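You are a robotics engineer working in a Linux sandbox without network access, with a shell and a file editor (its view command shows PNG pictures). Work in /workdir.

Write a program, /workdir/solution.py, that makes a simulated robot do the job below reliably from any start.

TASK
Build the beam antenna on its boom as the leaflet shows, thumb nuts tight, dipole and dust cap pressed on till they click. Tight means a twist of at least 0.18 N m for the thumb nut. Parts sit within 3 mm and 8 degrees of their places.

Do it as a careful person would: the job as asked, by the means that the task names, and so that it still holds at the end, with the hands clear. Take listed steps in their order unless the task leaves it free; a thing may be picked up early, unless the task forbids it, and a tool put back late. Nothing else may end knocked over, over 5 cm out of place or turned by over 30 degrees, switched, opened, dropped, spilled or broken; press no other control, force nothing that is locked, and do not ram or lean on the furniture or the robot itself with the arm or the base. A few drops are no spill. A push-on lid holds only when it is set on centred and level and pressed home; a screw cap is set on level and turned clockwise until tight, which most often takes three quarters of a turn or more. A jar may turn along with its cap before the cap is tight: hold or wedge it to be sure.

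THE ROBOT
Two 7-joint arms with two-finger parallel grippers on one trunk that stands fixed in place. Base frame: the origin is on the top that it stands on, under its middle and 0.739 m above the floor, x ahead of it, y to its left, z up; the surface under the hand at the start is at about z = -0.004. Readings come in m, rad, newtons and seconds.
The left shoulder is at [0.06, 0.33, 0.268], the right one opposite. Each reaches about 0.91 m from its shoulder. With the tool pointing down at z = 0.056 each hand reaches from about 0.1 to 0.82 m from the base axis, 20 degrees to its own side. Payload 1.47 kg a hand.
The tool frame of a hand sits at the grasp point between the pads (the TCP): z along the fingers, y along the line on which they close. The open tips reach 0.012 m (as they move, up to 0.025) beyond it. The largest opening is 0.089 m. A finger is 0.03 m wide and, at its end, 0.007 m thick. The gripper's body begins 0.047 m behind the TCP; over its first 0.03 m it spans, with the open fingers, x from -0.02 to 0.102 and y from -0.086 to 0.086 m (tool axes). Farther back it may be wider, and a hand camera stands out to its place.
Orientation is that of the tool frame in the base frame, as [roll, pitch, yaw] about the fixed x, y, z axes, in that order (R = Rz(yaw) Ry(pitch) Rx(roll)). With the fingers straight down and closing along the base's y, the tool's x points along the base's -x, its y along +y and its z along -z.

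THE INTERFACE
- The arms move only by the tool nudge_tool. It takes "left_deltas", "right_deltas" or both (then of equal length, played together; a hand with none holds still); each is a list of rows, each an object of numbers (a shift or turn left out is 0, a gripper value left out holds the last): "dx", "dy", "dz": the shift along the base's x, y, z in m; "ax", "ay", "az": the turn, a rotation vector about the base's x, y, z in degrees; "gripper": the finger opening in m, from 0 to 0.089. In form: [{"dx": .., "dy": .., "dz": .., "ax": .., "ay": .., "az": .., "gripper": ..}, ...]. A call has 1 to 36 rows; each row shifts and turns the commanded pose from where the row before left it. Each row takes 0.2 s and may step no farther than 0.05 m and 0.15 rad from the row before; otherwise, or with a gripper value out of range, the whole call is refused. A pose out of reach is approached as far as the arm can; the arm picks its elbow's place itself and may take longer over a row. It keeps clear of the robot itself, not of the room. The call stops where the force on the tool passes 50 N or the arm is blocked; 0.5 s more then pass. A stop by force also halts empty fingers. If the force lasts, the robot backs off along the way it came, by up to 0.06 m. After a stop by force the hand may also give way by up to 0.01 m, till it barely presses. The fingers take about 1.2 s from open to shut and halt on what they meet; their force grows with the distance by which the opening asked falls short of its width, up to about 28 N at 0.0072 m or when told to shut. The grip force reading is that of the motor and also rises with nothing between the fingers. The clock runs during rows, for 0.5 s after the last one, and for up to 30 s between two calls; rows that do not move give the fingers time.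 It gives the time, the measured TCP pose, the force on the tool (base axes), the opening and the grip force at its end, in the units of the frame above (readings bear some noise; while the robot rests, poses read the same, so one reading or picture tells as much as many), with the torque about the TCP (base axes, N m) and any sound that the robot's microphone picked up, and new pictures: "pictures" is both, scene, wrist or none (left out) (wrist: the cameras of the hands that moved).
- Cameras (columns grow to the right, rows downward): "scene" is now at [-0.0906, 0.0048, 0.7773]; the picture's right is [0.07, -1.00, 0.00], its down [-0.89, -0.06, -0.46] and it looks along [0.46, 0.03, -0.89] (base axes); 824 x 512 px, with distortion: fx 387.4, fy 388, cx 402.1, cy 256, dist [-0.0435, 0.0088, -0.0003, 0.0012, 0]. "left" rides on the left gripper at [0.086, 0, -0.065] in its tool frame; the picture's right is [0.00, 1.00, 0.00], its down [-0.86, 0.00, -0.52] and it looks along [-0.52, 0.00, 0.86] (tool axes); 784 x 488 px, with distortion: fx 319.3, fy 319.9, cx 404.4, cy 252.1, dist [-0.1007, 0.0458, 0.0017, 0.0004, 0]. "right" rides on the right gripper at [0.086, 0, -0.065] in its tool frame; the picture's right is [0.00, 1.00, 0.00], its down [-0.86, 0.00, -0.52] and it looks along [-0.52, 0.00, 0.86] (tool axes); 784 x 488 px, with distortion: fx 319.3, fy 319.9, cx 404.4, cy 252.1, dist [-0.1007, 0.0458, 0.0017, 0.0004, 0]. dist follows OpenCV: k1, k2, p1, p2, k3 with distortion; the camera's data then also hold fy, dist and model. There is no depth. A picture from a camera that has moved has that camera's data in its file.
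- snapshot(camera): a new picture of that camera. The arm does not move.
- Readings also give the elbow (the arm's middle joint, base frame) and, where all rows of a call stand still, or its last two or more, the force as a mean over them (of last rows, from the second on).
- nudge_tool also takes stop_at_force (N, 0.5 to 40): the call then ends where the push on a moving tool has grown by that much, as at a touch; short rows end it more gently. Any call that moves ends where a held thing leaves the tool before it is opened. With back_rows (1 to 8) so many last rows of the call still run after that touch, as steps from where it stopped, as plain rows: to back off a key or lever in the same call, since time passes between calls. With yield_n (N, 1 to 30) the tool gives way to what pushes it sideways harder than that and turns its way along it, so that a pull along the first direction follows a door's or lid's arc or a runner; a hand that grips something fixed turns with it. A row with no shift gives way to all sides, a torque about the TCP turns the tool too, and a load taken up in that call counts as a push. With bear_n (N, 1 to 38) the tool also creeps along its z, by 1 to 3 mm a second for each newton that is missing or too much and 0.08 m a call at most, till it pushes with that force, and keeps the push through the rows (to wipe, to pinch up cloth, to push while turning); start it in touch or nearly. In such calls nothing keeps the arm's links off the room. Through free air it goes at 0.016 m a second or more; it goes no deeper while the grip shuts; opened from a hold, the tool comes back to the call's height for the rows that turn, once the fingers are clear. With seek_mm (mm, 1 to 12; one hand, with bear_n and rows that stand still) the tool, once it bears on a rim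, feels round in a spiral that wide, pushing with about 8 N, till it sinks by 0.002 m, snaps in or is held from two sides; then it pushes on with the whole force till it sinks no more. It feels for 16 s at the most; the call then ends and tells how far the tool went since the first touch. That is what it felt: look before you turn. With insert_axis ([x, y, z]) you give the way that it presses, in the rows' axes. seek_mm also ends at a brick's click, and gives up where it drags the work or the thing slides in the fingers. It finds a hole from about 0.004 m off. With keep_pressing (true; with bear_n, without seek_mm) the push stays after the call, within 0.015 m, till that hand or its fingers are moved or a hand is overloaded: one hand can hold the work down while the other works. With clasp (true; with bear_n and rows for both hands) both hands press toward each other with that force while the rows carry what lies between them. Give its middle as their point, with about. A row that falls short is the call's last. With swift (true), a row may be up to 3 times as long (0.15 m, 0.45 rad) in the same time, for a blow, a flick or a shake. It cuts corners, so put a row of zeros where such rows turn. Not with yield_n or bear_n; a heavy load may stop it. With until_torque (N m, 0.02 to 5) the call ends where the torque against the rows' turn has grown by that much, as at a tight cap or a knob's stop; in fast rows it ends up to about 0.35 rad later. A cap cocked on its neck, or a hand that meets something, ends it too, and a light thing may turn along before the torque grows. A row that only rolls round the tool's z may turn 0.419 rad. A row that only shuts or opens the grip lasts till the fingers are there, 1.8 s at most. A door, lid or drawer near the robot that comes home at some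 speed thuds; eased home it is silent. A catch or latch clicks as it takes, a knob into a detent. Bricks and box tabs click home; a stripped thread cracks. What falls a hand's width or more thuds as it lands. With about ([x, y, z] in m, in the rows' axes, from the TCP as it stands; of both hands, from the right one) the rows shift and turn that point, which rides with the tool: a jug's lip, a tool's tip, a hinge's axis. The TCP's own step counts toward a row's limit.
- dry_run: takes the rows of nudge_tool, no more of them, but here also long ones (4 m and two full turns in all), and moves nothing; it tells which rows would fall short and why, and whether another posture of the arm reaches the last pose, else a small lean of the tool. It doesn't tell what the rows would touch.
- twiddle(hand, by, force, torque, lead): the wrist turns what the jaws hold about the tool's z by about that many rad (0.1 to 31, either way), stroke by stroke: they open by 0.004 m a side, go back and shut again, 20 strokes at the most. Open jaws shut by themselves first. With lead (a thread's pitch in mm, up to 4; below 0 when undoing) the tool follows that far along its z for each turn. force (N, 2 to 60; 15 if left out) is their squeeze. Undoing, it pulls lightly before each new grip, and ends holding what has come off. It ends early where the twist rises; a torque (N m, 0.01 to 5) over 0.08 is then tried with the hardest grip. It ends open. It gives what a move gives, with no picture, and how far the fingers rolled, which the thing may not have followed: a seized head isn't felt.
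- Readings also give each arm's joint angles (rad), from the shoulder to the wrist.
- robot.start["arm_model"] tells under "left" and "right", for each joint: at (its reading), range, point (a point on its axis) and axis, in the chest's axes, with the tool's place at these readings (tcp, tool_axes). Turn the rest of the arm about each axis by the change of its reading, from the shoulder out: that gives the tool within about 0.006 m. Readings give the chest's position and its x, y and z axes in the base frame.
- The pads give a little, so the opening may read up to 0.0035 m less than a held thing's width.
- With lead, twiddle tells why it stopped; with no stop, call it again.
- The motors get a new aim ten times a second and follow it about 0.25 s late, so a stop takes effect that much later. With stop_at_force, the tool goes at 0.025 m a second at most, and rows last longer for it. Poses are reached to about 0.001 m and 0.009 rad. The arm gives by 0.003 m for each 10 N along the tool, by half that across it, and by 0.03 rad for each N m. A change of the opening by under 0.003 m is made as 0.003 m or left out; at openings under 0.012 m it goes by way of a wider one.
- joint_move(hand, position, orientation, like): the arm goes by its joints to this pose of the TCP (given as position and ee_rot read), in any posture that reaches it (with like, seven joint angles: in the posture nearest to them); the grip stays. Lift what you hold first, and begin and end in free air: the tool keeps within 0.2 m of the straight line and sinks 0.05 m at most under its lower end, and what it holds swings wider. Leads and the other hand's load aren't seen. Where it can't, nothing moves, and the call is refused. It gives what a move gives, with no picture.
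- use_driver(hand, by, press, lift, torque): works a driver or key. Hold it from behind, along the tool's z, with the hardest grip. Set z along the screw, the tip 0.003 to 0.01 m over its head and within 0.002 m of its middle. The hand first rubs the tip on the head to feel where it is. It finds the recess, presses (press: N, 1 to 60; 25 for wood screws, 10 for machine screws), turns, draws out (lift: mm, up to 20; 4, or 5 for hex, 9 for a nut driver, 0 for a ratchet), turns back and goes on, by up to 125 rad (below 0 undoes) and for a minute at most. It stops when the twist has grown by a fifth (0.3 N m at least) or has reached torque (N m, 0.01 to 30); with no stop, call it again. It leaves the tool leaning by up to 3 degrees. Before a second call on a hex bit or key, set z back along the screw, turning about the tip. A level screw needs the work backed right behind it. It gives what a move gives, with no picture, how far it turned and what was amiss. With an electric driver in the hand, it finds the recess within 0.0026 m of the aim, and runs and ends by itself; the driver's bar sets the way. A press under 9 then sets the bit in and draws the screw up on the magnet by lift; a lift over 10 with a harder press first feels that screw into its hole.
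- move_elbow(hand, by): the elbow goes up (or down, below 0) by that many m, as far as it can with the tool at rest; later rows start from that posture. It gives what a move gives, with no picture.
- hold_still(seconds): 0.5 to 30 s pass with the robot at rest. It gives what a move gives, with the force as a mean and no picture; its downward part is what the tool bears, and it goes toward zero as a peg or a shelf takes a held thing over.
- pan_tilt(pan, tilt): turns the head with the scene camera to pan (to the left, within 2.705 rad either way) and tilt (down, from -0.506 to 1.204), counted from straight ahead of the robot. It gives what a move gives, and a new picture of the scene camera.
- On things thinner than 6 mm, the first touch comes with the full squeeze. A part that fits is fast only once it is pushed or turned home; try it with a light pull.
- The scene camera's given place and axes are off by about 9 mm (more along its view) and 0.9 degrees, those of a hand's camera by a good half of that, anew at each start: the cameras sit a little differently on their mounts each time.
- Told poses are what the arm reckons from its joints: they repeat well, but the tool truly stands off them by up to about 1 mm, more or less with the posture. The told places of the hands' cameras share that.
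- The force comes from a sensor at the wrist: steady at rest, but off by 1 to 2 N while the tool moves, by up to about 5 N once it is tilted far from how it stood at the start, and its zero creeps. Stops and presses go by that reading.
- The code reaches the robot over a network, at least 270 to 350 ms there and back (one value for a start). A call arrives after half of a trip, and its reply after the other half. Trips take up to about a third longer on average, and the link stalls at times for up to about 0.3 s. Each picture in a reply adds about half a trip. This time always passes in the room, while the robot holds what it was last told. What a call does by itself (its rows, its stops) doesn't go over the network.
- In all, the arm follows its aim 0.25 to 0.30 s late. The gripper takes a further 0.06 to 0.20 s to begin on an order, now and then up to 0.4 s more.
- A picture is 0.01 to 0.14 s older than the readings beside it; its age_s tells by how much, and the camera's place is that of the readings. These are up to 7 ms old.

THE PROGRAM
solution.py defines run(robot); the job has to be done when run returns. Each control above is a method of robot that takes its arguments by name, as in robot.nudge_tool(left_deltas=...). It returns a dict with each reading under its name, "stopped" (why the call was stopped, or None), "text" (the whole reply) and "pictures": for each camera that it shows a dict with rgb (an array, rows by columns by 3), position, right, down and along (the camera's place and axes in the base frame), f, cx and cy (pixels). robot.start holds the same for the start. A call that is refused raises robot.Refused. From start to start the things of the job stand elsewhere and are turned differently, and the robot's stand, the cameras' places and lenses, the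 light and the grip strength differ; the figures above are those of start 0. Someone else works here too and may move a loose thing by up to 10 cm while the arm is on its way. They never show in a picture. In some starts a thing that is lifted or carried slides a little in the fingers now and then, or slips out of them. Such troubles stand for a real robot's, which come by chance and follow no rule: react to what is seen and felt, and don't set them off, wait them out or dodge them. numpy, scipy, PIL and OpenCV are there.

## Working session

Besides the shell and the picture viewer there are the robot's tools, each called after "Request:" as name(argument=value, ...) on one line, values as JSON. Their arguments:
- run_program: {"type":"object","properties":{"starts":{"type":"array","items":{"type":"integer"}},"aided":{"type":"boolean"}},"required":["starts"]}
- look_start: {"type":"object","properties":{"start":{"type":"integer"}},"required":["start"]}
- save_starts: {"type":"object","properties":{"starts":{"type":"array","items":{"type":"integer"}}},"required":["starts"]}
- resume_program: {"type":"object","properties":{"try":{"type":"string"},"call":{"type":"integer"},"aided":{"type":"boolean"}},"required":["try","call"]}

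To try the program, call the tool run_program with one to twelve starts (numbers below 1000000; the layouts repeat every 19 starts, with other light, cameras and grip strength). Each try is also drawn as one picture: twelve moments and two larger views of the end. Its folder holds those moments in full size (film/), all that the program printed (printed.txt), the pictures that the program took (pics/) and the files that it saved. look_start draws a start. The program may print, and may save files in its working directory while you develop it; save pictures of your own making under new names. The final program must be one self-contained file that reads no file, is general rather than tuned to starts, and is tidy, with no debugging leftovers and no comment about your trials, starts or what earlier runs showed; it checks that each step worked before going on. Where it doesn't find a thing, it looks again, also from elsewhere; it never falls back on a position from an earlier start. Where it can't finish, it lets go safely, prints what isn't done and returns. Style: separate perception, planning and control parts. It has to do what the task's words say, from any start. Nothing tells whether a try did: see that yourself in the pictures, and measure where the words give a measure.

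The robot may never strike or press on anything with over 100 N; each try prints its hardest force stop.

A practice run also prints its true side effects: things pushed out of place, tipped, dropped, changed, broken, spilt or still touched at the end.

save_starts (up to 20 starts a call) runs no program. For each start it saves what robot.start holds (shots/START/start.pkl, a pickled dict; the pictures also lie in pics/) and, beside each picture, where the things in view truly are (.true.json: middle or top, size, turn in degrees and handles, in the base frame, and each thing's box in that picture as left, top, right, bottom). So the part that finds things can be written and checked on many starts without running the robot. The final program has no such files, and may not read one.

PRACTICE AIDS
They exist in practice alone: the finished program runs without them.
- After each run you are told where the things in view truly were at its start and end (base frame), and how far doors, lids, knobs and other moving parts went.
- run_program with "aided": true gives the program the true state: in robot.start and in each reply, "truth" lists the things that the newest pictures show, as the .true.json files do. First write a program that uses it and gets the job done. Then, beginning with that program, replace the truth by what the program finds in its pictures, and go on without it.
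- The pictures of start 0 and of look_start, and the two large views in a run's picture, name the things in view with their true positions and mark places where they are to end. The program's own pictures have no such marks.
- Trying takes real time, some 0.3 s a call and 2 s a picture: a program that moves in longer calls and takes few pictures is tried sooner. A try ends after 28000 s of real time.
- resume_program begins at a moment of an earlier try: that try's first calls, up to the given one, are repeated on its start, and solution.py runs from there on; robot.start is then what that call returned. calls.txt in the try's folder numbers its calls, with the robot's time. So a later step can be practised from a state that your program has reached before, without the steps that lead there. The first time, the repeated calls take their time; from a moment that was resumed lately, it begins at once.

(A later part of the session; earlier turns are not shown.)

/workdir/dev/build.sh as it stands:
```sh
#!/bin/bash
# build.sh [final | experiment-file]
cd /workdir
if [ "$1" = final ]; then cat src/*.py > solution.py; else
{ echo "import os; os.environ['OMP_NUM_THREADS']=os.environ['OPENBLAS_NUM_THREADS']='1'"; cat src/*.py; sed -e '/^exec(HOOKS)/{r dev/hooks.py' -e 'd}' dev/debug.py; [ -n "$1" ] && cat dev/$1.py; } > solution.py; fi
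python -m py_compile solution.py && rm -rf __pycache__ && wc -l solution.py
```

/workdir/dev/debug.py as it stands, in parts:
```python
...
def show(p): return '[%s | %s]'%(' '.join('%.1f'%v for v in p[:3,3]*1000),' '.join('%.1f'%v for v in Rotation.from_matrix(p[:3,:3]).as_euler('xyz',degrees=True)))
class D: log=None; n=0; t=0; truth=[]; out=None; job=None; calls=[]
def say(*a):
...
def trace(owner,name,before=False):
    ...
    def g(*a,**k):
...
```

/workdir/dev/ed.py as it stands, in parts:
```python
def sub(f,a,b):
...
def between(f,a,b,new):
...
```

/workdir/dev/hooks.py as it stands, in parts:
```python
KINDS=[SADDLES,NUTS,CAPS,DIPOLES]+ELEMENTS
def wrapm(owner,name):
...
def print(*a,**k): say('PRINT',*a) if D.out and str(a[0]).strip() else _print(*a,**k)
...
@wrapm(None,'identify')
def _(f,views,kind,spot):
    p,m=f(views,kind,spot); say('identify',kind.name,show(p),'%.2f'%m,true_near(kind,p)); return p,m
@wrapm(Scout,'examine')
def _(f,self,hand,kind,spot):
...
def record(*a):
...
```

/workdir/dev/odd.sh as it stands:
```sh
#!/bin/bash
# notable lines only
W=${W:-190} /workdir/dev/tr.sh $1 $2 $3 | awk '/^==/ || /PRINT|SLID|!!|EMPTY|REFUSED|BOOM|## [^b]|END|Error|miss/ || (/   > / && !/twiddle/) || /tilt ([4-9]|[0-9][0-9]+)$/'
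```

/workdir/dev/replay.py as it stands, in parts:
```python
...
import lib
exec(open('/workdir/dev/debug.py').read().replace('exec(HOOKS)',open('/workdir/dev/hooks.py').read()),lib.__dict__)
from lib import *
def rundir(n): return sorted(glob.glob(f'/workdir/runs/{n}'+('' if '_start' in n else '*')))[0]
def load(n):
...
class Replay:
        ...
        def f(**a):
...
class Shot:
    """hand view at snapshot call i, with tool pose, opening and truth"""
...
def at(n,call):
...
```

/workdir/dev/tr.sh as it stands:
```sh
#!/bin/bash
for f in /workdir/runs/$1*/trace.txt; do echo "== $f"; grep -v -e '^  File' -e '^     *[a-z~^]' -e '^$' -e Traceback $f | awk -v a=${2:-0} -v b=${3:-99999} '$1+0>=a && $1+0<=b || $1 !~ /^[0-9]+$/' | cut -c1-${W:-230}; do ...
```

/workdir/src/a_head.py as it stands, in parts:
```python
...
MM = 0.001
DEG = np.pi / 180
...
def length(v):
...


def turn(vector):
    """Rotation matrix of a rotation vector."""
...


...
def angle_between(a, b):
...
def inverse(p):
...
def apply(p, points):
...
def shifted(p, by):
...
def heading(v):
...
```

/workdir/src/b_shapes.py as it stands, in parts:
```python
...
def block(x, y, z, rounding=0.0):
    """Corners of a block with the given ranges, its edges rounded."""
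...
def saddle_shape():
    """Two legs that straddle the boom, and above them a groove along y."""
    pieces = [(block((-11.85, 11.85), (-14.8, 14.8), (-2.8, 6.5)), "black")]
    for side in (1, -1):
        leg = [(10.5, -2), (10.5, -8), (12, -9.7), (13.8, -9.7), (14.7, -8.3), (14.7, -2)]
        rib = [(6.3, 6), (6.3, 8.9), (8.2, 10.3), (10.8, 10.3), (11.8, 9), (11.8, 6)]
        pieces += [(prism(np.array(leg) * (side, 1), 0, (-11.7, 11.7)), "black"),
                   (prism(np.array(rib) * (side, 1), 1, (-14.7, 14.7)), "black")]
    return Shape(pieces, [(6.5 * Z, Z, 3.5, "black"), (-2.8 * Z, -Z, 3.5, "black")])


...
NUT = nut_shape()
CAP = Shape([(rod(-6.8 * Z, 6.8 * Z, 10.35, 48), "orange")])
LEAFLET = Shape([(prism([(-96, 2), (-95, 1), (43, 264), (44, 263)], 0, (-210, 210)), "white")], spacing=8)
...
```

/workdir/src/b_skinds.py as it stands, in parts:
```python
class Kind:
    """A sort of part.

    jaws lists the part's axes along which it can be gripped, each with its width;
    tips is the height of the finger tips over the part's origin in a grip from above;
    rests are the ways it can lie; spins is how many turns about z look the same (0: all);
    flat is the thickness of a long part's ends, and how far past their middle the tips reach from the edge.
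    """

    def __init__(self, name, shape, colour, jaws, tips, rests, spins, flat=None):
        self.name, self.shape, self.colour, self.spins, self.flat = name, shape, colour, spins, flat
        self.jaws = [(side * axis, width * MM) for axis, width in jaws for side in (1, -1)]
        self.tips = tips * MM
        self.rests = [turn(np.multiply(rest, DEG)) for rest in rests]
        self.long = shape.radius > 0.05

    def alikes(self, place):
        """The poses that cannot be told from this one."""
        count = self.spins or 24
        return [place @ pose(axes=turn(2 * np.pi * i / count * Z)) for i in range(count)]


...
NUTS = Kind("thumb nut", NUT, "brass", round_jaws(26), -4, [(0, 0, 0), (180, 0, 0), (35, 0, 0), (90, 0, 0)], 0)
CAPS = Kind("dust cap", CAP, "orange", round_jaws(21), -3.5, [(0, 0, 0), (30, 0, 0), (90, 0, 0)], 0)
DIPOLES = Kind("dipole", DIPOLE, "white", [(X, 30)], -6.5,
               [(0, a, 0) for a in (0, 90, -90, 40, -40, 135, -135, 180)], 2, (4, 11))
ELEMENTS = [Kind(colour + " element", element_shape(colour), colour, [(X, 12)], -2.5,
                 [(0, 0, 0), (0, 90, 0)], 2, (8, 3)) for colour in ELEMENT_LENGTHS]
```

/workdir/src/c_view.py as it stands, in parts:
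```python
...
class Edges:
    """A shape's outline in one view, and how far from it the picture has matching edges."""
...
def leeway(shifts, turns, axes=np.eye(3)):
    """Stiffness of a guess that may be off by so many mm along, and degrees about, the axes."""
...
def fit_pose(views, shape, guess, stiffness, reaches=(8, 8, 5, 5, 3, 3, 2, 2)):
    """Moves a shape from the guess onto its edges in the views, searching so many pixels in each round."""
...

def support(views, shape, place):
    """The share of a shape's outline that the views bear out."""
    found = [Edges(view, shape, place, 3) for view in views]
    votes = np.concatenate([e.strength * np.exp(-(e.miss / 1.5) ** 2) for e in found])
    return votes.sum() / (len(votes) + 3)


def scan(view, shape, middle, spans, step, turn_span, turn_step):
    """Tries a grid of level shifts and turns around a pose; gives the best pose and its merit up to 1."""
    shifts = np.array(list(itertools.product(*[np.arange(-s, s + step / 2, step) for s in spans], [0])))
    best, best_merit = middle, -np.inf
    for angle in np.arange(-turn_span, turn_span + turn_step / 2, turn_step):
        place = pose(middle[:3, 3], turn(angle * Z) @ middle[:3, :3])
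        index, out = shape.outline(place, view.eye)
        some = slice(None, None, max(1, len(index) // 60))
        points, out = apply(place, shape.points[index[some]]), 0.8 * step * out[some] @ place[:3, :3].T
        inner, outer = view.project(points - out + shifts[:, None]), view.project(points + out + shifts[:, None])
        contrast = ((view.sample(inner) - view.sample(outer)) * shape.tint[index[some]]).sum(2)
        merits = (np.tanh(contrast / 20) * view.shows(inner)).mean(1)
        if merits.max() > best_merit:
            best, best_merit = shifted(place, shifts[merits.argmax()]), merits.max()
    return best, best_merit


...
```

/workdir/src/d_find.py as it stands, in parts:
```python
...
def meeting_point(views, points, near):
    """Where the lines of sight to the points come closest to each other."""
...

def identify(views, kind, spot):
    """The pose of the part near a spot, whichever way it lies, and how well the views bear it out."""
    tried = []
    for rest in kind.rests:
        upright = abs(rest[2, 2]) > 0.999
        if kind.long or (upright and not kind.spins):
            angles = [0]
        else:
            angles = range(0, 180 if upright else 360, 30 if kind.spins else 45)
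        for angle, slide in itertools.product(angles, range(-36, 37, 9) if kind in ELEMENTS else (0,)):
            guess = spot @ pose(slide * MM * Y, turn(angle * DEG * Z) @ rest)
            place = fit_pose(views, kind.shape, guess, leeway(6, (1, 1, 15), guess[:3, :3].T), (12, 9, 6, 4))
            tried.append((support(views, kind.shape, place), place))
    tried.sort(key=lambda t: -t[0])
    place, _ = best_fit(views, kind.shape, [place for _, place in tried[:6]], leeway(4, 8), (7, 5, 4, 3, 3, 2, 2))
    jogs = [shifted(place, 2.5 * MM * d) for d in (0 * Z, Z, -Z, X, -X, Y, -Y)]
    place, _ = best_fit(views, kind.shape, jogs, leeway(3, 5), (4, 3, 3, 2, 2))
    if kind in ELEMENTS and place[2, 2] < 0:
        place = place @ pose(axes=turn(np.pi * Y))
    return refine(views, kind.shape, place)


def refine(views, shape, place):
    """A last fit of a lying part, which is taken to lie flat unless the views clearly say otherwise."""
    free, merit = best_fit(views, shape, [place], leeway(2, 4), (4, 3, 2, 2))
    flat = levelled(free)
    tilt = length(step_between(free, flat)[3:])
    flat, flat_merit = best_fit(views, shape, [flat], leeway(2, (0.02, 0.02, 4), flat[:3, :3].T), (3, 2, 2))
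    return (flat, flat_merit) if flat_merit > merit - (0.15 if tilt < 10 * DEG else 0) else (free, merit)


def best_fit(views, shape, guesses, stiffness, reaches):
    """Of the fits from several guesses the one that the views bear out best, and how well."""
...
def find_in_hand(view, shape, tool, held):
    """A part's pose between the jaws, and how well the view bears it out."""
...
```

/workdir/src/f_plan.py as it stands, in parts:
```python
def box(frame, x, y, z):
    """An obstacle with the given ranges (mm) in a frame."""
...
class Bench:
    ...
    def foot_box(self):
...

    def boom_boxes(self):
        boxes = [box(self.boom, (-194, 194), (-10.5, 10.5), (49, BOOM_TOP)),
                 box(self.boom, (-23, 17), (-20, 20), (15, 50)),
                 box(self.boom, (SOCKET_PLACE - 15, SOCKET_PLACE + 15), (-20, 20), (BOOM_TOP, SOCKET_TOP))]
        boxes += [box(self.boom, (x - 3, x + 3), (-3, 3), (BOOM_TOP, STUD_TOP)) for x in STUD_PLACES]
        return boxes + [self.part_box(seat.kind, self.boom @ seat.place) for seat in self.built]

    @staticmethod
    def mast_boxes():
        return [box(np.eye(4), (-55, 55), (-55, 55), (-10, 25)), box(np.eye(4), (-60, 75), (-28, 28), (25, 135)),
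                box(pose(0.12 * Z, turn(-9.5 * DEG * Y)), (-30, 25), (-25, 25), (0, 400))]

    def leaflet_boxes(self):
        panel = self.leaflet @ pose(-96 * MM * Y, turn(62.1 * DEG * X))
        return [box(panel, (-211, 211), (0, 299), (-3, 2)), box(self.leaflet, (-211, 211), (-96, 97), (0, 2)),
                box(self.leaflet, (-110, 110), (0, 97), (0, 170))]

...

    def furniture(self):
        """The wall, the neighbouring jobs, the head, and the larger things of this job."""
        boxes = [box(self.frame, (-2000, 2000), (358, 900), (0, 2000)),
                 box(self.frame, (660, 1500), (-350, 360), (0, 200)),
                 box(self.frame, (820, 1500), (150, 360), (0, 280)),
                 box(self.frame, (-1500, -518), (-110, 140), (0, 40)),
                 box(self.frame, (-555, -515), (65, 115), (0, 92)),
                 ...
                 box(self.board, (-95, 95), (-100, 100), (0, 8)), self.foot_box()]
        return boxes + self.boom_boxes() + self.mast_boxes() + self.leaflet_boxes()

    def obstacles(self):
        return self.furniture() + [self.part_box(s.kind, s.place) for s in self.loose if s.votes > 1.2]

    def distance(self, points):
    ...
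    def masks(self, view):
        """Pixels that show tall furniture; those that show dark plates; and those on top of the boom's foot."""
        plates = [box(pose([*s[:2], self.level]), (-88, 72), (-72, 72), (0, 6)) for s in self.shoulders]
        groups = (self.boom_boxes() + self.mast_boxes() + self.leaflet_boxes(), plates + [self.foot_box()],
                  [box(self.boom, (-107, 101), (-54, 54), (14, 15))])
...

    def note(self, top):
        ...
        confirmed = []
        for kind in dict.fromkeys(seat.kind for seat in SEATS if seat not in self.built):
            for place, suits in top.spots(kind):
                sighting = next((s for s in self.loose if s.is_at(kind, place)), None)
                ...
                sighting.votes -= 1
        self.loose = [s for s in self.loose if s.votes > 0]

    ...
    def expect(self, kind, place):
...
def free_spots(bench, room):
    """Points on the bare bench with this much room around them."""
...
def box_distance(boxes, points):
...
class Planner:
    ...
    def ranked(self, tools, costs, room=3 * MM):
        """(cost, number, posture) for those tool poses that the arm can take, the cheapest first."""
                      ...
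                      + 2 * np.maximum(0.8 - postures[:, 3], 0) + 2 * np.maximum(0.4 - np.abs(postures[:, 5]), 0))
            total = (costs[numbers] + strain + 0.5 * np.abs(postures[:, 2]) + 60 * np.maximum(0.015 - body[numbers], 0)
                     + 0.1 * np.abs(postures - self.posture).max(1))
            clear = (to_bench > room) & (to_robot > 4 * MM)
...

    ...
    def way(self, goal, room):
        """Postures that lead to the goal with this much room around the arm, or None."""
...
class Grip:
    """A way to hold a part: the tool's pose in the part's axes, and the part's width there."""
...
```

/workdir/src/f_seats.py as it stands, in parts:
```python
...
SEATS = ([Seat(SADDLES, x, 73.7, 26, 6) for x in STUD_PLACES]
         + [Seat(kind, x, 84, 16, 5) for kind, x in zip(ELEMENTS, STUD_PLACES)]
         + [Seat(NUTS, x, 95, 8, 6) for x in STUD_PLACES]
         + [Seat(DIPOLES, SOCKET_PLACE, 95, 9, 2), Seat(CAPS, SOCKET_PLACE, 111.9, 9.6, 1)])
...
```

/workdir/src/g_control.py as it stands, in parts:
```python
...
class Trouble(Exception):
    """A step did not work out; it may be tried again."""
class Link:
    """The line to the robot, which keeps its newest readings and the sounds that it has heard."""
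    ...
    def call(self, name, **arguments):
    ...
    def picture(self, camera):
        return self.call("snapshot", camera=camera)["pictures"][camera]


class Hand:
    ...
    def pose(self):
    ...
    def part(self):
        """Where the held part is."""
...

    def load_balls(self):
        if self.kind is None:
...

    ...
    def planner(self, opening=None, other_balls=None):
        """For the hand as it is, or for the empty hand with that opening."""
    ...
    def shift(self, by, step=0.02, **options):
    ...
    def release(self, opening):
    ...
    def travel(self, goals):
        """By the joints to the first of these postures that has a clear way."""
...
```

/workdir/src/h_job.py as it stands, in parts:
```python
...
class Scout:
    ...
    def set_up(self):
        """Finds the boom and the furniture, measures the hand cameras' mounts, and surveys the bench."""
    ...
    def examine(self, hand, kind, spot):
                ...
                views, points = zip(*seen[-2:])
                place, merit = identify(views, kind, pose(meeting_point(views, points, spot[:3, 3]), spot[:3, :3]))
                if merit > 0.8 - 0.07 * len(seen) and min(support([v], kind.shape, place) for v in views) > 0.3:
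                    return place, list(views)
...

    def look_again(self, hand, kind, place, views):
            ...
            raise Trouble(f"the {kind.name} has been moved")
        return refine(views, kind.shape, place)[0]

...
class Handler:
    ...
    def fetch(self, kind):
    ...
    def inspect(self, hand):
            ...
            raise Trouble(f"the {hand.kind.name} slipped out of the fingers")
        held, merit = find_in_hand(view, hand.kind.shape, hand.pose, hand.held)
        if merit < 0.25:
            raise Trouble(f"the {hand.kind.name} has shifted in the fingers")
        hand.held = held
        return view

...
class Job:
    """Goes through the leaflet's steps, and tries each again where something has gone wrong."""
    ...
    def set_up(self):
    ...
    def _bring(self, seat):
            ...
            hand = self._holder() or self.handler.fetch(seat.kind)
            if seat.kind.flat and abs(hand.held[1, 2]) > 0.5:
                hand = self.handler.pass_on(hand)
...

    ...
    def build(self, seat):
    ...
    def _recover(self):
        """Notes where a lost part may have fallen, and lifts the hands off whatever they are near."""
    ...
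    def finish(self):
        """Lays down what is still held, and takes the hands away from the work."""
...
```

```bash
cd /workdir && python - <<'E'
import sys; sys.path.insert(0,'dev')
from ed import *
between('src/c_view.py','def support(','def scan(','''def edge_votes(views, shape, place):
    found = [Edges(view, shape, place, 3) for view in views]
    return np.concatenate([e.strength * np.exp(-(e.miss / 1.5) ** 2) for e in found])


def support(views, shape, place):
    """The share of a shape's outline that the views bear out."""
    votes = edge_votes(views, shape, place)
    return votes.sum() / (len(votes) + 3)


''')
between('src/d_find.py','def identify(','def refine(','''def identify(views, kind, spot, bench):
    """The pose of the part near a spot, whichever way it lies, and how well the views bear it out."""
    def evidence(place):
        adrift = abs(bench.height_over(apply(place, kind.shape.corners)).min())
        return (edge_votes(views, kind.shape, place) - np.interp(adrift / MM, (1.5, 3.5), (0.4, 0.5))).sum()

    place = max((fit_resting(views, kind, spot, rest) for rest in kind.rests), key=evidence)
    if kind in ELEMENTS and place[2, 2] < 0:
        place = place @ pose(axes=turn(np.pi * Y))
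    return place, support(views, kind.shape, place)


def fit_resting(views, kind, spot, rest):
    """The best pose of a part near a spot, if it lies in about this way."""
    upright = abs(rest[2, 2]) > 0.999
    if kind.long or (upright and not kind.spins):
        angles = [0]
    else:
        angles = range(0, 180 if upright else 360, 30 if kind.spins else 45)
    slides = range(-36, 37, 9) if kind in ELEMENTS else (0,)
    tried = []
    for angle, slide, rise in itertools.product(angles, slides, (0, 4, -4) if len(angles) * len(slides) < 7 else (0,)):
        guess = spot @ pose(np.array([0, slide, rise]) * MM, turn(angle * DEG * Z) @ rest)
        tried.append(fit_pose(views, kind.shape, guess, leeway(6, (1, 1, 15), guess[:3, :3].T), (12, 9, 6, 4)))
    tried.sort(key=lambda place: -support(views, kind.shape, place))
    place, _ = best_fit(views, kind.shape, tried[:3], leeway(4, 8), (7, 5, 4, 3, 3, 2, 2))
    jogs = [shifted(place, 2.5 * MM * d) for d in (0 * Z, Z, -Z, X, -X, Y, -Y)]
    place, _ = best_fit(views, kind.shape, jogs, leeway(3, 5), (4, 3, 3, 2, 2))
    return refine(views, kind.shape, place)


''')
sub('src/d_find.py','''    return (flat, flat_merit) if flat_merit > merit - (0.15 if tilt < 10 * DEG else 0) else (free, merit)''','''    return flat if flat_merit > merit - (0.15 if tilt < 10 * DEG else 0) else free''')
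sub('src/h_job.py','return refine(views, kind.shape, place)[0]','return refine(views, kind.shape, place)')
sub('src/h_job.py','''                place, merit = identify(views, kind, pose(meeting_point(views, points, spot[:3, 3]), spot[:3, :3]))
''','''                middle = meeting_point(views, points, spot[:3, 3])
                place, merit = identify(views, kind, pose(middle, spot[:3, :3]), self.bench)
''')
sub('src/f_plan.py','''        return boxes + [self.part_box(seat.kind, self.boom @ seat.place) for seat in self.built]''','''        return boxes + [box(self.boom @ seat.place, *ranges) for seat in self.built for ranges in seat.kind.bounds]''')
between('src/f_plan.py','''    @staticmethod
    def part_box''','    def furniture','''    def plate_boxes(self):
        return [box(pose([*s[:2], self.level]), (-88, 72), (-72, 72), (0, 6)) for s in self.shoulders]

''')
sub('src/f_plan.py','''return boxes + self.boom_boxes() + self.mast_boxes() + self.leaflet_boxes()''','''return boxes + self.boom_boxes() + self.mast_boxes() + self.leaflet_boxes() + self.plate_boxes()''')
sub('src/f_plan.py','''        return self.furniture() + [self.part_box(s.kind, s.place) for s in self.loose if s.votes > 1.2]
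''','''        return self.furniture() + [box(s.place, *ranges) for s in self.loose if s.votes > 1.2 for ranges in s.kind.bounds]

    def height_over(self, points):
        """How far points are from what a part could lie on."""
        return np.minimum(points[..., 2] - self.level, box_distance(self.furniture(), points))
''')
sub('src/f_plan.py','''        plates = [box(pose([*s[:2], self.level]), (-88, 72), (-72, 72), (0, 6)) for s in self.shoulders]
        groups = (self.boom_boxes() + self.mast_boxes() + self.leaflet_boxes(), plates + [self.foot_box()],''','''        groups = (self.boom_boxes() + self.mast_boxes() + self.leaflet_boxes(), self.plate_boxes() + [self.foot_box()],''')
sub('src/f_plan.py','''        for kind in dict.fromkeys(seat.kind for seat in SEATS if seat not in self.built):
''','''        wanted = dict.fromkeys(seat.kind for seat in SEATS if seat not in self.built)
        for kind in wanted:
''')
sub('src/f_plan.py','if s.votes > 0]','if s.votes > 0 and s.kind in wanted]')
sub('src/f_plan.py','''            total = (costs[numbers] + strain + 0.5 * np.abs(postures[:, 2]) + 60 * np.maximum(0.015 - body[numbers], 0)
                     + 0.1 * np.abs(postures - self.posture).max(1))''','''            total = (costs[numbers] + strain + 60 * np.maximum(room + 0.015 - body[numbers], 0)
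                     + 0.5 * np.abs(postures[:, 2]) + 0.1 * np.abs(postures - self.posture).max(1))''')
sub('src/b_skinds.py','''how far past their middle the tips reach from the edge.
''','''how far past their middle the tips reach from the edge;
    bounds are the ranges of boxes that hold the part between them.
''')
sub('src/b_skinds.py','spins, flat=None):','spins, flat=None, bounds=None):')
sub('src/b_skinds.py','''        self.long = ''','''        self.bounds = bounds or [np.c_[shape.corners.min(0), shape.corners.max(0)] / MM]
        self.long = ''')
sub('src/b_skinds.py','''180)], 2, (4, 11))''','''180)], 2, (4, 11),
               [((-15, 15), (-85, 85), (-11, 9.5)), ((-7, 7), (-7, 7), (-19, 19))])''')
sub('src/b_skinds.py','[(0, 0, 0), (30, 0, 0), (90, 0, 0)]','[(0, 0, 0), (180, 0, 0), (30, 0, 0), (90, 0, 0)]')
sub('src/b_shapes.py','''10.35, 48), "orange")])''','''10.35, 48), "orange")], [(-6.8 * Z, -Z, 7.5, "black")])''')
sub('src/b_shapes.py','''block((-11.85, 11.85), (-14.8, 14.8), (-2.8, 6.5))''','''block((-11.92, 11.92), (-14.9, 14.9), (-2.8, 6.5))''')
sub('src/b_shapes.py','''(12, -9.7), (13.8, -9.7), (14.7, -8.3), (14.7, -2)]''','''(12, -9.8), (13.9, -9.8), (14.8, -8.3), (14.8, -2)]''')
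sub('src/b_shapes.py','''(8.2, 10.3), (10.8, 10.3), (11.8, 9), (11.8, 6)]''','''(8.2, 10.35), (10.85, 10.35), (11.87, 9), (11.87, 6)]''')
sub('src/b_shapes.py','(-11.7, 11.7)','(-11.8, 11.8)'); sub('src/b_shapes.py','(-14.7, 14.7)','(-14.8, 14.8)')
sub('src/g_control.py','''    def load_balls(self):''','''    def holds_by_end(self):
        """Whether the jaws lie on the flat faces of a long part."""
        return self.kind.long and abs(self.held[1, 2]) > 0.5

    def load_balls(self):''')
sub('src/h_job.py','if seat.kind.flat and abs(hand.held[1, 2]) > 0.5:','if hand.holds_by_end():')
sub('src/h_job.py','''        held, merit = find_in_hand(view, hand.kind.shape, hand.pose, hand.held)
        if merit < 0.25:
            raise Trouble(f"the {hand.kind.name} has shifted in the fingers")
        hand.held = held
''','''        if not hand.holds_by_end():
            held, merit = find_in_hand(view, hand.kind.shape, hand.pose, hand.held)
            if merit < 0.2:
                raise Trouble(f"the {hand.kind.name} has shifted in the fingers")
            hand.held = held
''')
sub('dev/hooks.py','''def _(f,views,kind,spot):
    p,m=f(views,kind,spot);''','''def _(f,views,kind,spot,bench):
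    p,m=f(views,kind,spot,bench); record('identify',kind,[getattr(v,'n',0) for v in views],spot,p);''')
sub('dev/hooks.py','''@wrapm(Scout,'examine')''','''@wrapm(Hand,'view')
def _(f,self): v=f(self); v.n=D.n; return v
@wrapm(Scout,'examine')''')
E
cat > /tmp/a.py <<'E'
import sys; sys.path.insert(0,'/workdir/dev')
from replay import *
rng=np.random.default_rng(1)
for n in sys.argv[1:]:
    L=load(n); S=[i for i,l in enumerate(L) if l[0]=='snapshot']
    for line in open(rundir(n)+'/trace.txt'):
        if ' identify ' in line and int(line.split()[0])<870:
            c=int(line.split()[0]); K=next(k for k in KINDS if k.name in line); j=at(n,c); V=[Shot(n,i,L) for i in S if i<=c][-2:] if 0 else [Shot(n,i,L) for i in [i for i in S if i<=c][-2:]]
            v=np.array(line.split('[')[1].split(']')[0].replace('|','').split(),float); R=Rotation.from_euler('xyz',v[3:],degrees=True).as_matrix()
            D.truth=V[-1].truth; D.n=c; t=time.time()
            spot=pose(v[:3]*MM+rng.normal(0,2,3)*MM,turn((heading(R[:,1])-np.pi/2+rng.normal(0,.04) if K.long else 0)*Z))
            D.t=0; lib.identify([s.view for s in V],K,spot,j.scout.bench); print(' %.1fs'%(time.time()-t),end='')
E
python /tmp/a.py 017_start11 > /tmp/o1 & python /tmp/a.py 017_start9; wait; cat /tmp/o1
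```

```text
 62    0 identify saddle [385.3 -335.8 11.6 | -0.0 0.0 117.1] 0.74 err [ 0.3  0.2 -0.4] yaw -63.0 tilt 0
 2.0s106    0 identify saddle [438.2 -334.6 11.5 | -0.0 -0.0 143.5] 0.75 err [ 0.2  0.4 -0.5] yaw 143.0 tilt 0
 2.2s150    0 identify saddle [489.5 -224.0 3.9 | -0.0 0.0 147.3] 0.79 err [ 0.5  0.  -0.1] yaw -33.0 tilt 0
 1.7s196    0 identify saddle [424.9 -428.9 8.3 | -19.0 0.8 130.5] 0.75 err [0.9 0.1 0.3] yaw 130.0 tilt 18
 1.6s242    0 identify red element [324.5 329.8 14.9 | 0.0 0.0 -63.6] 0.97 err [ 0.5  0.8 -0.1] yaw -64.0 tilt 0
 0.4s285    0 identify gold element [290.7 397.9 14.6 | 0.0 0.0 -63.6] 0.93 err [-0.3  0.9 -0.4] yaw -64.0 tilt 0
 1.0s330    0 identify green element [341.4 295.8 14.4 | -0.0 0.0 -63.6] 0.97 err [ 0.4  0.8 -0.6] yaw -64.0 tilt 0
 0.3s373    0 identify blue element [307.4 363.7 14.8 | -0.0 -0.0 -63.6] 0.97 err [ 0.4  0.7 -0.2] yaw -64.0 tilt 0
 0.3s418    0 identify thumb nut [371.7 -492.8 0.6 | 0.0 -0.0 3.3] 0.89 err [-0.3  0.2  0.6] yaw -39.0 tilt 0
 0.7s482    0 identify thumb nut [423.3 -545.2 0.3 | 0.0 0.0 0.9] 0.86 err [0.3 0.8 0.3] yaw -13.0 tilt 0
 1.4s540    0 identify thumb nut [606.2 -265.6 0.6 | 0.0 -0.0 96.3] 0.90 err [0.2 0.4 0.6] yaw -108.0 tilt 0
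 0.8s638    0 identify thumb nut [150.7 -149.7 0.1 | 0.0 0.0 2.9] 0.85 err [-0.3  0.3  0.1] yaw -45.0 tilt 0
 0.8s719    0 identify dipole [198.1 104.2 8.3 | -117.5 90.0 76.4] 0.67 err [0.1 0.2 0.3] yaw 14.0 tilt 90
 4.1s722    0 identify dipole [198.6 104.4 9.3 | 168.9 90.0 2.9] 0.73 err [0.6 0.4 1.3] yaw 14.0 tilt 90
 6.2s 62    0 identify saddle [191.4 -365.8 4.7 | 0.0 0.0 -9.8] 0.79 err [ 0.4 -0.8 -0.3] yaw 170.0 tilt 0
 1.6s109    0 identify saddle [213.6 -467.5 4.9 | -0.0 -0.0 112.7] 0.68 err [ 0.6 -0.5 -0.1] yaw -67.0 tilt 0
 4.5s153    0 identify saddle [268.0 -238.0 5.2 | -0.0 -0.0 -177.8] 0.84 err [0.  0.  0.2] yaw 2.0 tilt 0
 1.4s200    0 identify saddle [360.4 -588.8 4.7 | 0.0 -0.0 37.3] 0.70 err [ 0.4  0.2 -0.3] yaw 37.0 tilt 0
 2.7s203    0 identify saddle [360.6 -588.6 4.6 | -0.0 0.0 -142.1] 0.80 err [ 0.6  0.4 -0.4] yaw 37.0 tilt 0
 1.5s246    0 identify red element [392.7 288.7 15.2 | -0.0 -0.0 -60.3] 0.97 err [-1.3 -0.3 -0.8] yaw -61.0 tilt 0
 0.4s289    0 identify gold element [355.5 354.8 15.5 | -0.0 0.0 -60.3] 0.96 err [-0.5 -0.2 -0.5] yaw -61.0 tilt 0
 0.8s332    0 identify green element [411.5 255.6 15.6 | -0.0 0.0 -60.3] 0.96 err [-0.5 -0.4 -0.4] yaw -61.0 tilt 0
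 0.9s375    0 identify blue element [374.2 321.7 15.5 | -0.0 -0.0 -60.3] 0.97 err [-0.8 -0.3 -0.5] yaw -61.0 tilt 0
 1.2s422    0 identify thumb nut [152.3 -173.3 1.6 | -0.0 0.0 3.0] 0.85 err [ 0.3 -0.3  0.6] yaw 156.0 tilt 0
 0.9s512    0 identify thumb nut [456.7 -310.6 9.8 | 0.0 -0.0 13.3] 0.85 err [0.7 0.4 0.8] yaw 133.0 tilt 0
 0.7s569    0 identify thumb nut [468.4 -532.0 1.4 | 0.0 -0.0 2.1] 0.90 err [0.4 0.  0.4] yaw -25.0 tilt 0
 0.8s659    0 identify thumb nut [537.6 -362.3 1.8 | 0.0 -0.0 71.8] 0.89 err [ 0.6 -0.3  0.8] yaw -32.0 tilt 0
 0.7s680    0 identify thumb nut [578.5 -389.9 1.7 | -180.0 -0.0 0.7] 0.84 err [0.5 0.1 0.7] yaw 145.0 tilt 180
 0.7s740    0 identify dipole [434.1 215.5 25.4 | -0.0 -0.0 -60.4] 0.85 err [-0.9 -0.5  0.4] yaw -61.0 tilt 0
 2.9s796    0 identify dust cap [266.0 -556.1 2.0 | -0.0 0.0 -2.3] 0.96 err [ 0.  -0.1  0. ] yaw -153.0 tilt 0
 0.6s833    0 identify dust cap [202.2 46.5 1.6 | -0.0 -0.0 170.4] 0.89 err [ 0.2  0.5 -0.4] yaw -68.0 tilt 0
 0.6s860    0 identify dust cap [331.9 187.0 1.5 | -0.0 -0.0 -2.2] 0.87 err [-1.1 -0.  -0.5] yaw 79.0 tilt 0
 0.6s
```

```bash
cd /workdir && cat > dev/x_tumble.py <<'E'

def tumble(job,kind,rng):
    global grips
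    g0=grips
    if not kind.long: grips=lambda k,d:[Grip(g.tool,g.width,g.cost+abs(angle_between(g.tool[:3,2],-Z)/DEG-45)/4) for g in g0(k,d)]
    try: hand=job.handler.fetch(kind)
    finally: grips=g0
    spots=free_spots(job.scout.bench,0.07); home=hand.arm.shoulder*[1,0.9,0]+0.32*X
    spots=spots[np.argsort(length(spots-home))[:4]]; T=[];C=[];P=[]
    for spot,a,tilt,h in itertools.product(spots,range(0,360,30),(55,-55) if kind.long else (150,135,120,-150,-135,-120,90,-90),(0.04,0.06,0.09)):
        p=pose(spot+h*Z,turn(a*DEG*Z)@turn(tilt*DEG*(Y if kind.long else hand.held[1,:3]))); t=p@inverse(hand.held)
        if t[2,2]<0.3: T.append(t); P.append(p); C.append(30*h+(150-abs(tilt))/15)
    _,i,q=hand.planner(hand.width+0.02).ranked(T,C,0.008)[0]
    hand.travel([q]); hand.release(hand.width+0.02); say('TUMBLED',kind.name,show(P[i])); hand.shift(0.05*Z-0.02*T[i][:3,2]); job.link.call('hold_still',seconds=1)
    job.scout.bench.expect(kind,pose([*P[i][:2,3],job.scout.bench.level+0.01]))
def experiment(robot):
    job=Job(robot); job.set_up(); rng=np.random.default_rng(0)
    for i in (12,13,0,4,8):
        if D.t>1400: break
        seat=SEATS[i]
        try:
            if i!=12:
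                try: tumble(job,seat.kind,rng)
                except (Trouble,IndexError) as e: say('tumble failed',e); job._recover()
            if i==8: job.fitter.screw_down=lambda h,s:None; job._sits=lambda *a:True
            job.build(seat)
        except Trouble as e:
            say('FAILED',e); job.finish()
    job.finish()
_c=Link.call
def _lim(self,*a,**k):
    if D.t>1700: raise RuntimeError('time')
    return _c(self,*a,**k)
Link.call=_lim
E
dev/build.sh x_tumble
```

```text
2226 solution.py
```

Request:
run_program(starts=[1,3,4,5,8,17], aided=true)

```text
start 1: the program ran to its end; ended at 1328 s after 781 calls; force stops 1, the hardest at 50 N; side effects: none; picture: runs/018_start1/film.png
truly, at the start (base frame, m): element saddle middle [0.28, -0.227, 0.011], turned -28.0 degrees; red element middle [0.374, 0.375, 0.019], turned -91.0 degrees; element saddle middle [0.63, -0.357, 0.007], turned 110.0 degrees; gold element middle [0.375, 0.451, 0.019], turned -91.0 degrees; element saddle middle [0.485, -0.023, 0.007], turned -92.0 degrees; green element middle [0.373, 0.337, 0.019], turned -91.0 degrees; element saddle middle [0.463, -0.467, 0.007], turned 30.0 degrees; blue element middle [0.375, 0.413, 0.019], turned -91.0 degrees; thumb nut middle [0.319, -0.276, 0.012], turned -176.0 degrees; thumb nut middle [0.33, -0.336, 0.012], turned -116.0 degrees; thumb nut middle [0.201, -0.379, 0.004], turned 117.0 degrees; thumb nut middle [0.504, -0.309, 0.005], turned -12.0 degrees; loop dipole middle [0.324, 0.276, 0.018], turned -126.0 degrees; dust cap middle [0.461, -0.365, 0.012], turned 28.0 degrees; antenna boom middle [0.365, 0.017, 0.045], turned -88.0 degrees; antenna leaflet middle [0.618, 0.041, 0.129], turned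 -87.0 degrees
truly, at the end (base frame, m): element saddle middle [0.361, 0.178, 0.07], turned -88.0 degrees; red element middle [0.361, 0.179, 0.081], turned 91.0 degrees; element saddle middle [0.63, -0.357, 0.007], turned 110.0 degrees; gold element middle [0.375, 0.451, 0.019], turned -91.0 degrees; element saddle middle [0.485, -0.023, 0.007], turned -92.0 degrees; green element middle [0.373, 0.337, 0.019], turned -91.0 degrees; element saddle middle [0.463, -0.467, 0.007], turned 30.0 degrees; blue element middle [0.375, 0.413, 0.019], turned -91.0 degrees; thumb nut middle [0.318, -0.276, 0.012], turned -176.0 degrees; thumb nut middle [0.329, -0.336, 0.012], turned -116.0 degrees; thumb nut middle [0.361, 0.179, 0.098], turned 33.0 degrees; thumb nut middle [0.504, -0.309, 0.005], turned -12.0 degrees; loop dipole middle [0.324, 0.276, 0.018], turned -125.0 degrees; dust cap middle [0.366, 0.102, 0.088], turned 69.0 degrees; plan key middle [0.276, 0.546, 0.028], turned -88.0 degrees; steward radio middle [0.278, -0.717, 0.075], turned -90.0 degrees

start 3: the program ran to its end; ended at 1678 s after 970 calls; force stops 0; side effects: none; picture: runs/018_start3/film.png
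truly, at the start (base frame, m): element saddle middle [0.398, -0.296, 0.013], turned 21.0 degrees; red element middle [0.23, 0.397, 0.016], turned -60.0 degrees; element saddle middle [0.304, -0.18, 0.013], turned 142.0 degrees; gold element middle [0.192, 0.463, 0.016], turned -60.0 degrees; element saddle middle [0.375, -0.4, 0.005], turned -33.0 degrees; green element middle [0.248, 0.364, 0.016], turned -60.0 degrees; element saddle middle [0.39, -0.023, 0.005], turned -163.0 degrees; blue element middle [0.211, 0.43, 0.016], turned -60.0 degrees; thumb nut middle [0.475, -0.212, 0.001], turned -26.0 degrees; thumb nut middle [0.4, -0.174, 0.009], turned 72.0 degrees; thumb nut middle [0.356, -0.218, 0.009], turned 176.0 degrees; thumb nut middle [0.265, -0.435, 0.001], turned -94.0 degrees; loop dipole middle [0.375, 0.383, 0.01], turned 32.0 degrees; dust cap middle [0.333, -0.264, 0.01], turned -49.0 degrees; antenna leaflet middle [0.527, 0.075, 0.127], turned -89.0 degrees; antenna boom middle [0.29, 0.058, 0.042], turned -87.0 degrees
truly, at the end (base frame, m):

start 4: the program ran to its end; ended at 1591 s after 924 calls; force stops 0; side effects: none; picture: runs/018_start4/film.png
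truly, at the start (base frame, m): element saddle middle [0.247, -0.347, 0.01], turned 56.0 degrees; red element middle [0.291, 0.347, 0.021], turned -52.0 degrees; element saddle middle [0.579, -0.42, 0.01], turned -136.0 degrees; gold element middle [0.244, 0.406, 0.021], turned -52.0 degrees; element saddle middle [0.492, -0.307, 0.018], turned -161.0 degrees; green element middle [0.314, 0.317, 0.021], turned -52.0 degrees; element saddle middle [0.188, -0.189, 0.01], turned -23.0 degrees; blue element middle [0.267, 0.377, 0.021], turned -52.0 degrees; thumb nut middle [0.216, -0.247, 0.006], turned -173.0 degrees; thumb nut middle [0.29, -0.442, 0.006], turned 136.0 degrees; thumb nut middle [0.386, -0.213, 0.014], turned -104.0 degrees; thumb nut middle [0.221, -0.03, 0.006], turned 99.0 degrees; loop dipole middle [0.322, 0.235, 0.02], turned -24.0 degrees; dust cap middle [0.443, -0.301, 0.015], turned 82.0 degrees; antenna boom middle [0.375, 0.024, 0.047], turned -81.0 degrees; antenna leaflet middle [0.583, 0.081, 0.132], turned -77.0 degrees
truly, at the end (base frame, m):

start 5: the program ran to its end; ended at 1460 s after 859 calls; force stops 0; side effects: none; picture: runs/018_start5/film.png
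truly, at the start (base frame, m): element saddle middle [0.598, -0.318, 0.001], turned 146.0 degrees; red element middle [0.365, 0.316, 0.012], turned -95.0 degrees; element saddle middle [0.453, -0.108, 0.001], turned -47.0 degrees; gold element middle [0.371, 0.391, 0.012], turned -95.0 degrees; element saddle middle [0.396, -0.562, 0.001], turned -16.0 degrees; green element middle [0.362, 0.278, 0.012], turned -95.0 degrees; element saddle middle [0.344, -0.286, 0.009], turned -131.0 degrees; blue element middle [0.368, 0.354, 0.012], turned -95.0 degrees; thumb nut middle [0.488, -0.3, -0.003], turned -178.0 degrees; thumb nut middle [0.272, -0.452, 0.001], turned 34.0 degrees; thumb nut middle [0.259, -0.359, 0.005], turned 36.0 degrees; thumb nut middle [0.435, -0.178, -0.003], turned -121.0 degrees; loop dipole middle [0.384, 0.442, 0.005], turned 81.0 degrees; dust cap middle [0.194, -0.371, 0.006], turned -107.0 degrees; antenna boom middle [0.362, -0.026, 0.038], turned -99.0 degrees; element rest middle [0.364, 0.307, 0.0], turned -95.0 degrees
truly, at the end (base frame, m): element saddle middle [0.598, -0.318, 0.001], turned 146.0 degrees; red element middle [0.365, 0.316, 0.012], turned -95.0 degrees; element saddle middle [0.453, -0.108, 0.001], turned -47.0 degrees; gold element middle [0.371, 0.391, 0.012], turned -95.0 degrees; element saddle middle [0.396, -0.562, 0.001], turned -16.0 degrees; green element middle [0.362, 0.278, 0.012], turned -95.0 degrees; element saddle middle [0.344, -0.286, 0.009], turned -131.0 degrees; blue element middle [0.368, 0.354, 0.012], turned -95.0 degrees; thumb nut middle [0.488, -0.3, -0.003], turned -178.0 degrees; thumb nut middle [0.272, -0.452, 0.001], turned 34.0 degrees; thumb nut middle [0.259, -0.359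, 0.005], turned 36.0 degrees; thumb nut middle [0.435, -0.178, -0.003], turned -121.0 degrees; loop dipole middle [0.375, 0.06, 0.085], turned -99.0 degrees; dust cap middle [0.341, -0.633, 0.0], turned -13.0 degrees; steward radio middle [0.249, -0.747, 0.069], turned -97.0 degrees; plan key middle [0.373, 0.511, 0.021], turned -99.0 degrees

start 8: the program ran to its end; ended at 1632 s after 958 calls; force stops 0; side effects: none; picture: runs/018_start8/film.png
truly, at the start (base frame, m): element saddle middle [0.358, -0.4, 0.008], turned -46.0 degrees; red element middle [0.37, 0.471, 0.019], turned -91.0 degrees; element saddle middle [0.457, -0.24, 0.016], turned -61.0 degrees; gold element middle [0.37, 0.547, 0.019], turned -91.0 degrees; element saddle middle [0.227, 0.008, 0.008], turned 159.0 degrees; green element middle [0.369, 0.433, 0.019], turned -91.0 degrees; element saddle middle [0.449, -0.124, 0.011], turned 163.0 degrees; blue element middle [0.37, 0.509, 0.019], turned -91.0 degrees; thumb nut middle [0.304, -0.268, 0.012], turned -102.0 degrees; thumb nut middle [0.541, -0.288, 0.004], turned 56.0 degrees; thumb nut middle [0.45, -0.452, 0.004], turned -103.0 degrees; thumb nut middle [0.376, -0.192, 0.012], turned -136.0 degrees; loop dipole middle [0.296, 0.371, 0.017], turned 180.0 degrees; dust cap middle [0.139, -0.128, 0.004], turned -127.0 degrees; antenna boom middle [0.34, 0.079, 0.045], turned -87.0 degrees; antenna leaflet middle [0.586, 0.082, 0.129], turned -86.0 degrees
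truly, at the end (base frame, m):

start 17: the program ran to its end; ended at 1473 s after 853 calls; force stops 0; side effects: none; picture: runs/018_start17/film.png
truly, at the start (base frame, m): element saddle middle [0.516, -0.377, 0.004], turned -16.0 degrees; red element middle [0.326, 0.377, 0.015], turned -89.0 degrees; element saddle middle [0.171, -0.088, 0.004], turned 44.0 degrees; gold element middle [0.325, 0.453, 0.015], turned -89.0 degrees; element saddle middle [0.254, -0.022, 0.004], turned 2.0 degrees; green element middle [0.327, 0.339, 0.015], turned -89.0 degrees; element saddle middle [0.143, -0.215, 0.004], turned 83.0 degrees; blue element middle [0.325, 0.415, 0.015], turned -89.0 degrees; thumb nut middle [0.465, -0.255, 0.0], turned -155.0 degrees; thumb nut middle [0.241, -0.344, 0.008], turned -159.0 degrees; thumb nut middle [0.29, -0.221, 0.008], turned -134.0 degrees; thumb nut middle [0.173, -0.38, 0.0], turned -60.0 degrees; loop dipole middle [0.216, 0.283, 0.009], turned -176.0 degrees; dust cap middle [0.339, -0.344, 0.008], turned 154.0 degrees; antenna boom middle [0.37, 0.01, 0.041], turned -102.0 degrees; antenna leaflet middle [0.593, -0.017, 0.126], turned -102.0 degrees
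truly, at the end (base frame, m): element saddle middle [0.516, -0.377, 0.004], turned -16.0 degrees; red element middle [0.404, 0.169, 0.077], turned 78.0 degrees; element saddle middle [0.171, -0.088, 0.004], turned 44.0 degrees; gold element middle [0.325, 0.453, 0.015], turned -89.0 degrees; element saddle middle [0.254, -0.022, 0.004], turned 2.0 degrees; green element middle [0.327, 0.339, 0.015], turned -89.0 degrees; element saddle middle [0.404, 0.169, 0.067], turned 78.0 degrees; blue element middle [0.325, 0.415, 0.015], turned -89.0 degrees; thumb nut middle [0.465, -0.255, 0.0], turned -155.0 degrees; thumb nut middle [0.241, -0.344, 0.008], turned -159.0 degrees; thumb nut middle [0.29, -0.221, 0.008], turned -134.0 degrees; thumb nut middle [0.404, 0.169, 0.094], turned -84.0 degrees; loop dipole middle [0.216, 0.283, 0.009], turned -176.0 degrees; dust cap middle [0.387, 0.094, 0.084], turned 3.0 degrees; steward radio middle [0.214, -0.703, 0.071], turned -100.0 degrees; steward radio middle [0.106, -0.68, 0.071], turned -104.0 degrees
```

```bash
cd /workdir; sed -i 's/PRINT|SLID/TUMBLED|FAILED|failed|## build|PRINT|SLID/' dev/odd.sh; W=150 dev/odd.sh 018_start1/ ; W=150 dev/odd.sh 018_start3
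```

```text
== /workdir/runs/018_start1/*/trace.txt
== /workdir/runs/018_start3/trace.txt
 57   92 ## build dipole 106 mm from the red end
 64  104 identify dipole [375.3 382.6 10.6 | -84.5 -87.6 27.1] 0.75 err [ 0.3 -0.4  0.6] yaw 32.0 tilt 90
 77  127 inspect [0. 0. 0.] sup 0.25 open 4.3 err [-0.6 -0.7 -0.2] yaw 27.0 tilt 90
 77  127 ## pass_on  left
 81  136 inspect [0. 0. 0.] sup 0.28 open 4.3 err [ 0.2  0.1 -0.1] yaw 93.0 tilt 30
 96  162 inspect [-0.  0.  0.] sup 0.64 open 29.9 err [-0.1 -0.7  0.3] yaw 93.0 tilt 30
122  203    > nudge_tool {} z107.4 F [-4.0, -5.6, 23.8] heard: snap
159  269 TUMBLED dust cap [483.0 -391.7 34.1 | 90.0 -15.0 165.0]
161  272 ## build dust cap 106 mm from the red end
168  283 EMPTY dust cap [483.0 -391.7 4.1 | 0.0 0.0 0.0]
180  300 EMPTY dust cap [471.6 -302.1 4.1 | 0.0 0.0 -176.5]
234  398 PRINT no loose dust cap was found; trying again
244  414 EMPTY dust cap [473.9 -304.2 4.1 | 0.0 0.0 -176.5]
300  512 PRINT no loose dust cap was found; trying again
313  532 EMPTY dust cap [474.3 -304.9 4.1 | 0.0 0.0 -176.5]
366  627 PRINT no loose dust cap was found; trying again
376  643 EMPTY dust cap [473.2 -303.7 4.1 | 0.0 0.0 -176.5]
432  741 PRINT no loose dust cap was found; trying again
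442  757 EMPTY dust cap [473.4 -304.3 4.1 | 0.0 0.0 -176.5]
498  855 PRINT no loose dust cap was found; trying again
511  875 EMPTY dust cap [474.0 -304.3 4.1 | 0.0 0.0 -176.5]
564  970 PRINT no loose dust cap was found; trying again
574  986 EMPTY dust cap [473.2 -303.8 4.1 | 0.0 0.0 -176.5]
643 1110 EMPTY dust cap [193.8 369.4 4.1 | 0.0 0.0 -176.5]
643 1110 PRINT no loose dust cap was found; trying again
654 1127 EMPTY dust cap [472.7 -303.8 4.1 | 0.0 0.0 -176.5]
710 1224 PRINT no loose dust cap was found; trying again
720 1240 EMPTY dust cap [473.7 -303.6 4.1 | 0.0 0.0 -176.5]
776 1338 PRINT no loose dust cap was found; trying again
836 1442 PRINT no loose dust cap was found; trying again
849 1462 EMPTY dust cap [474.1 -304.4 4.1 | 0.0 0.0 -176.5]
902 1558 PRINT no loose dust cap was found; trying again
912 1574 EMPTY dust cap [473.9 -304.2 4.1 | 0.0 0.0 -176.5]
968 1672 PRINT no loose dust cap was found; trying again
969 1675 FAILED the dust cap 106 mm from the red end could not be fitted
970 1678 END cpu 90grep: /workdir/runs/018_start1/*/trace.txt: No such file or directory
```

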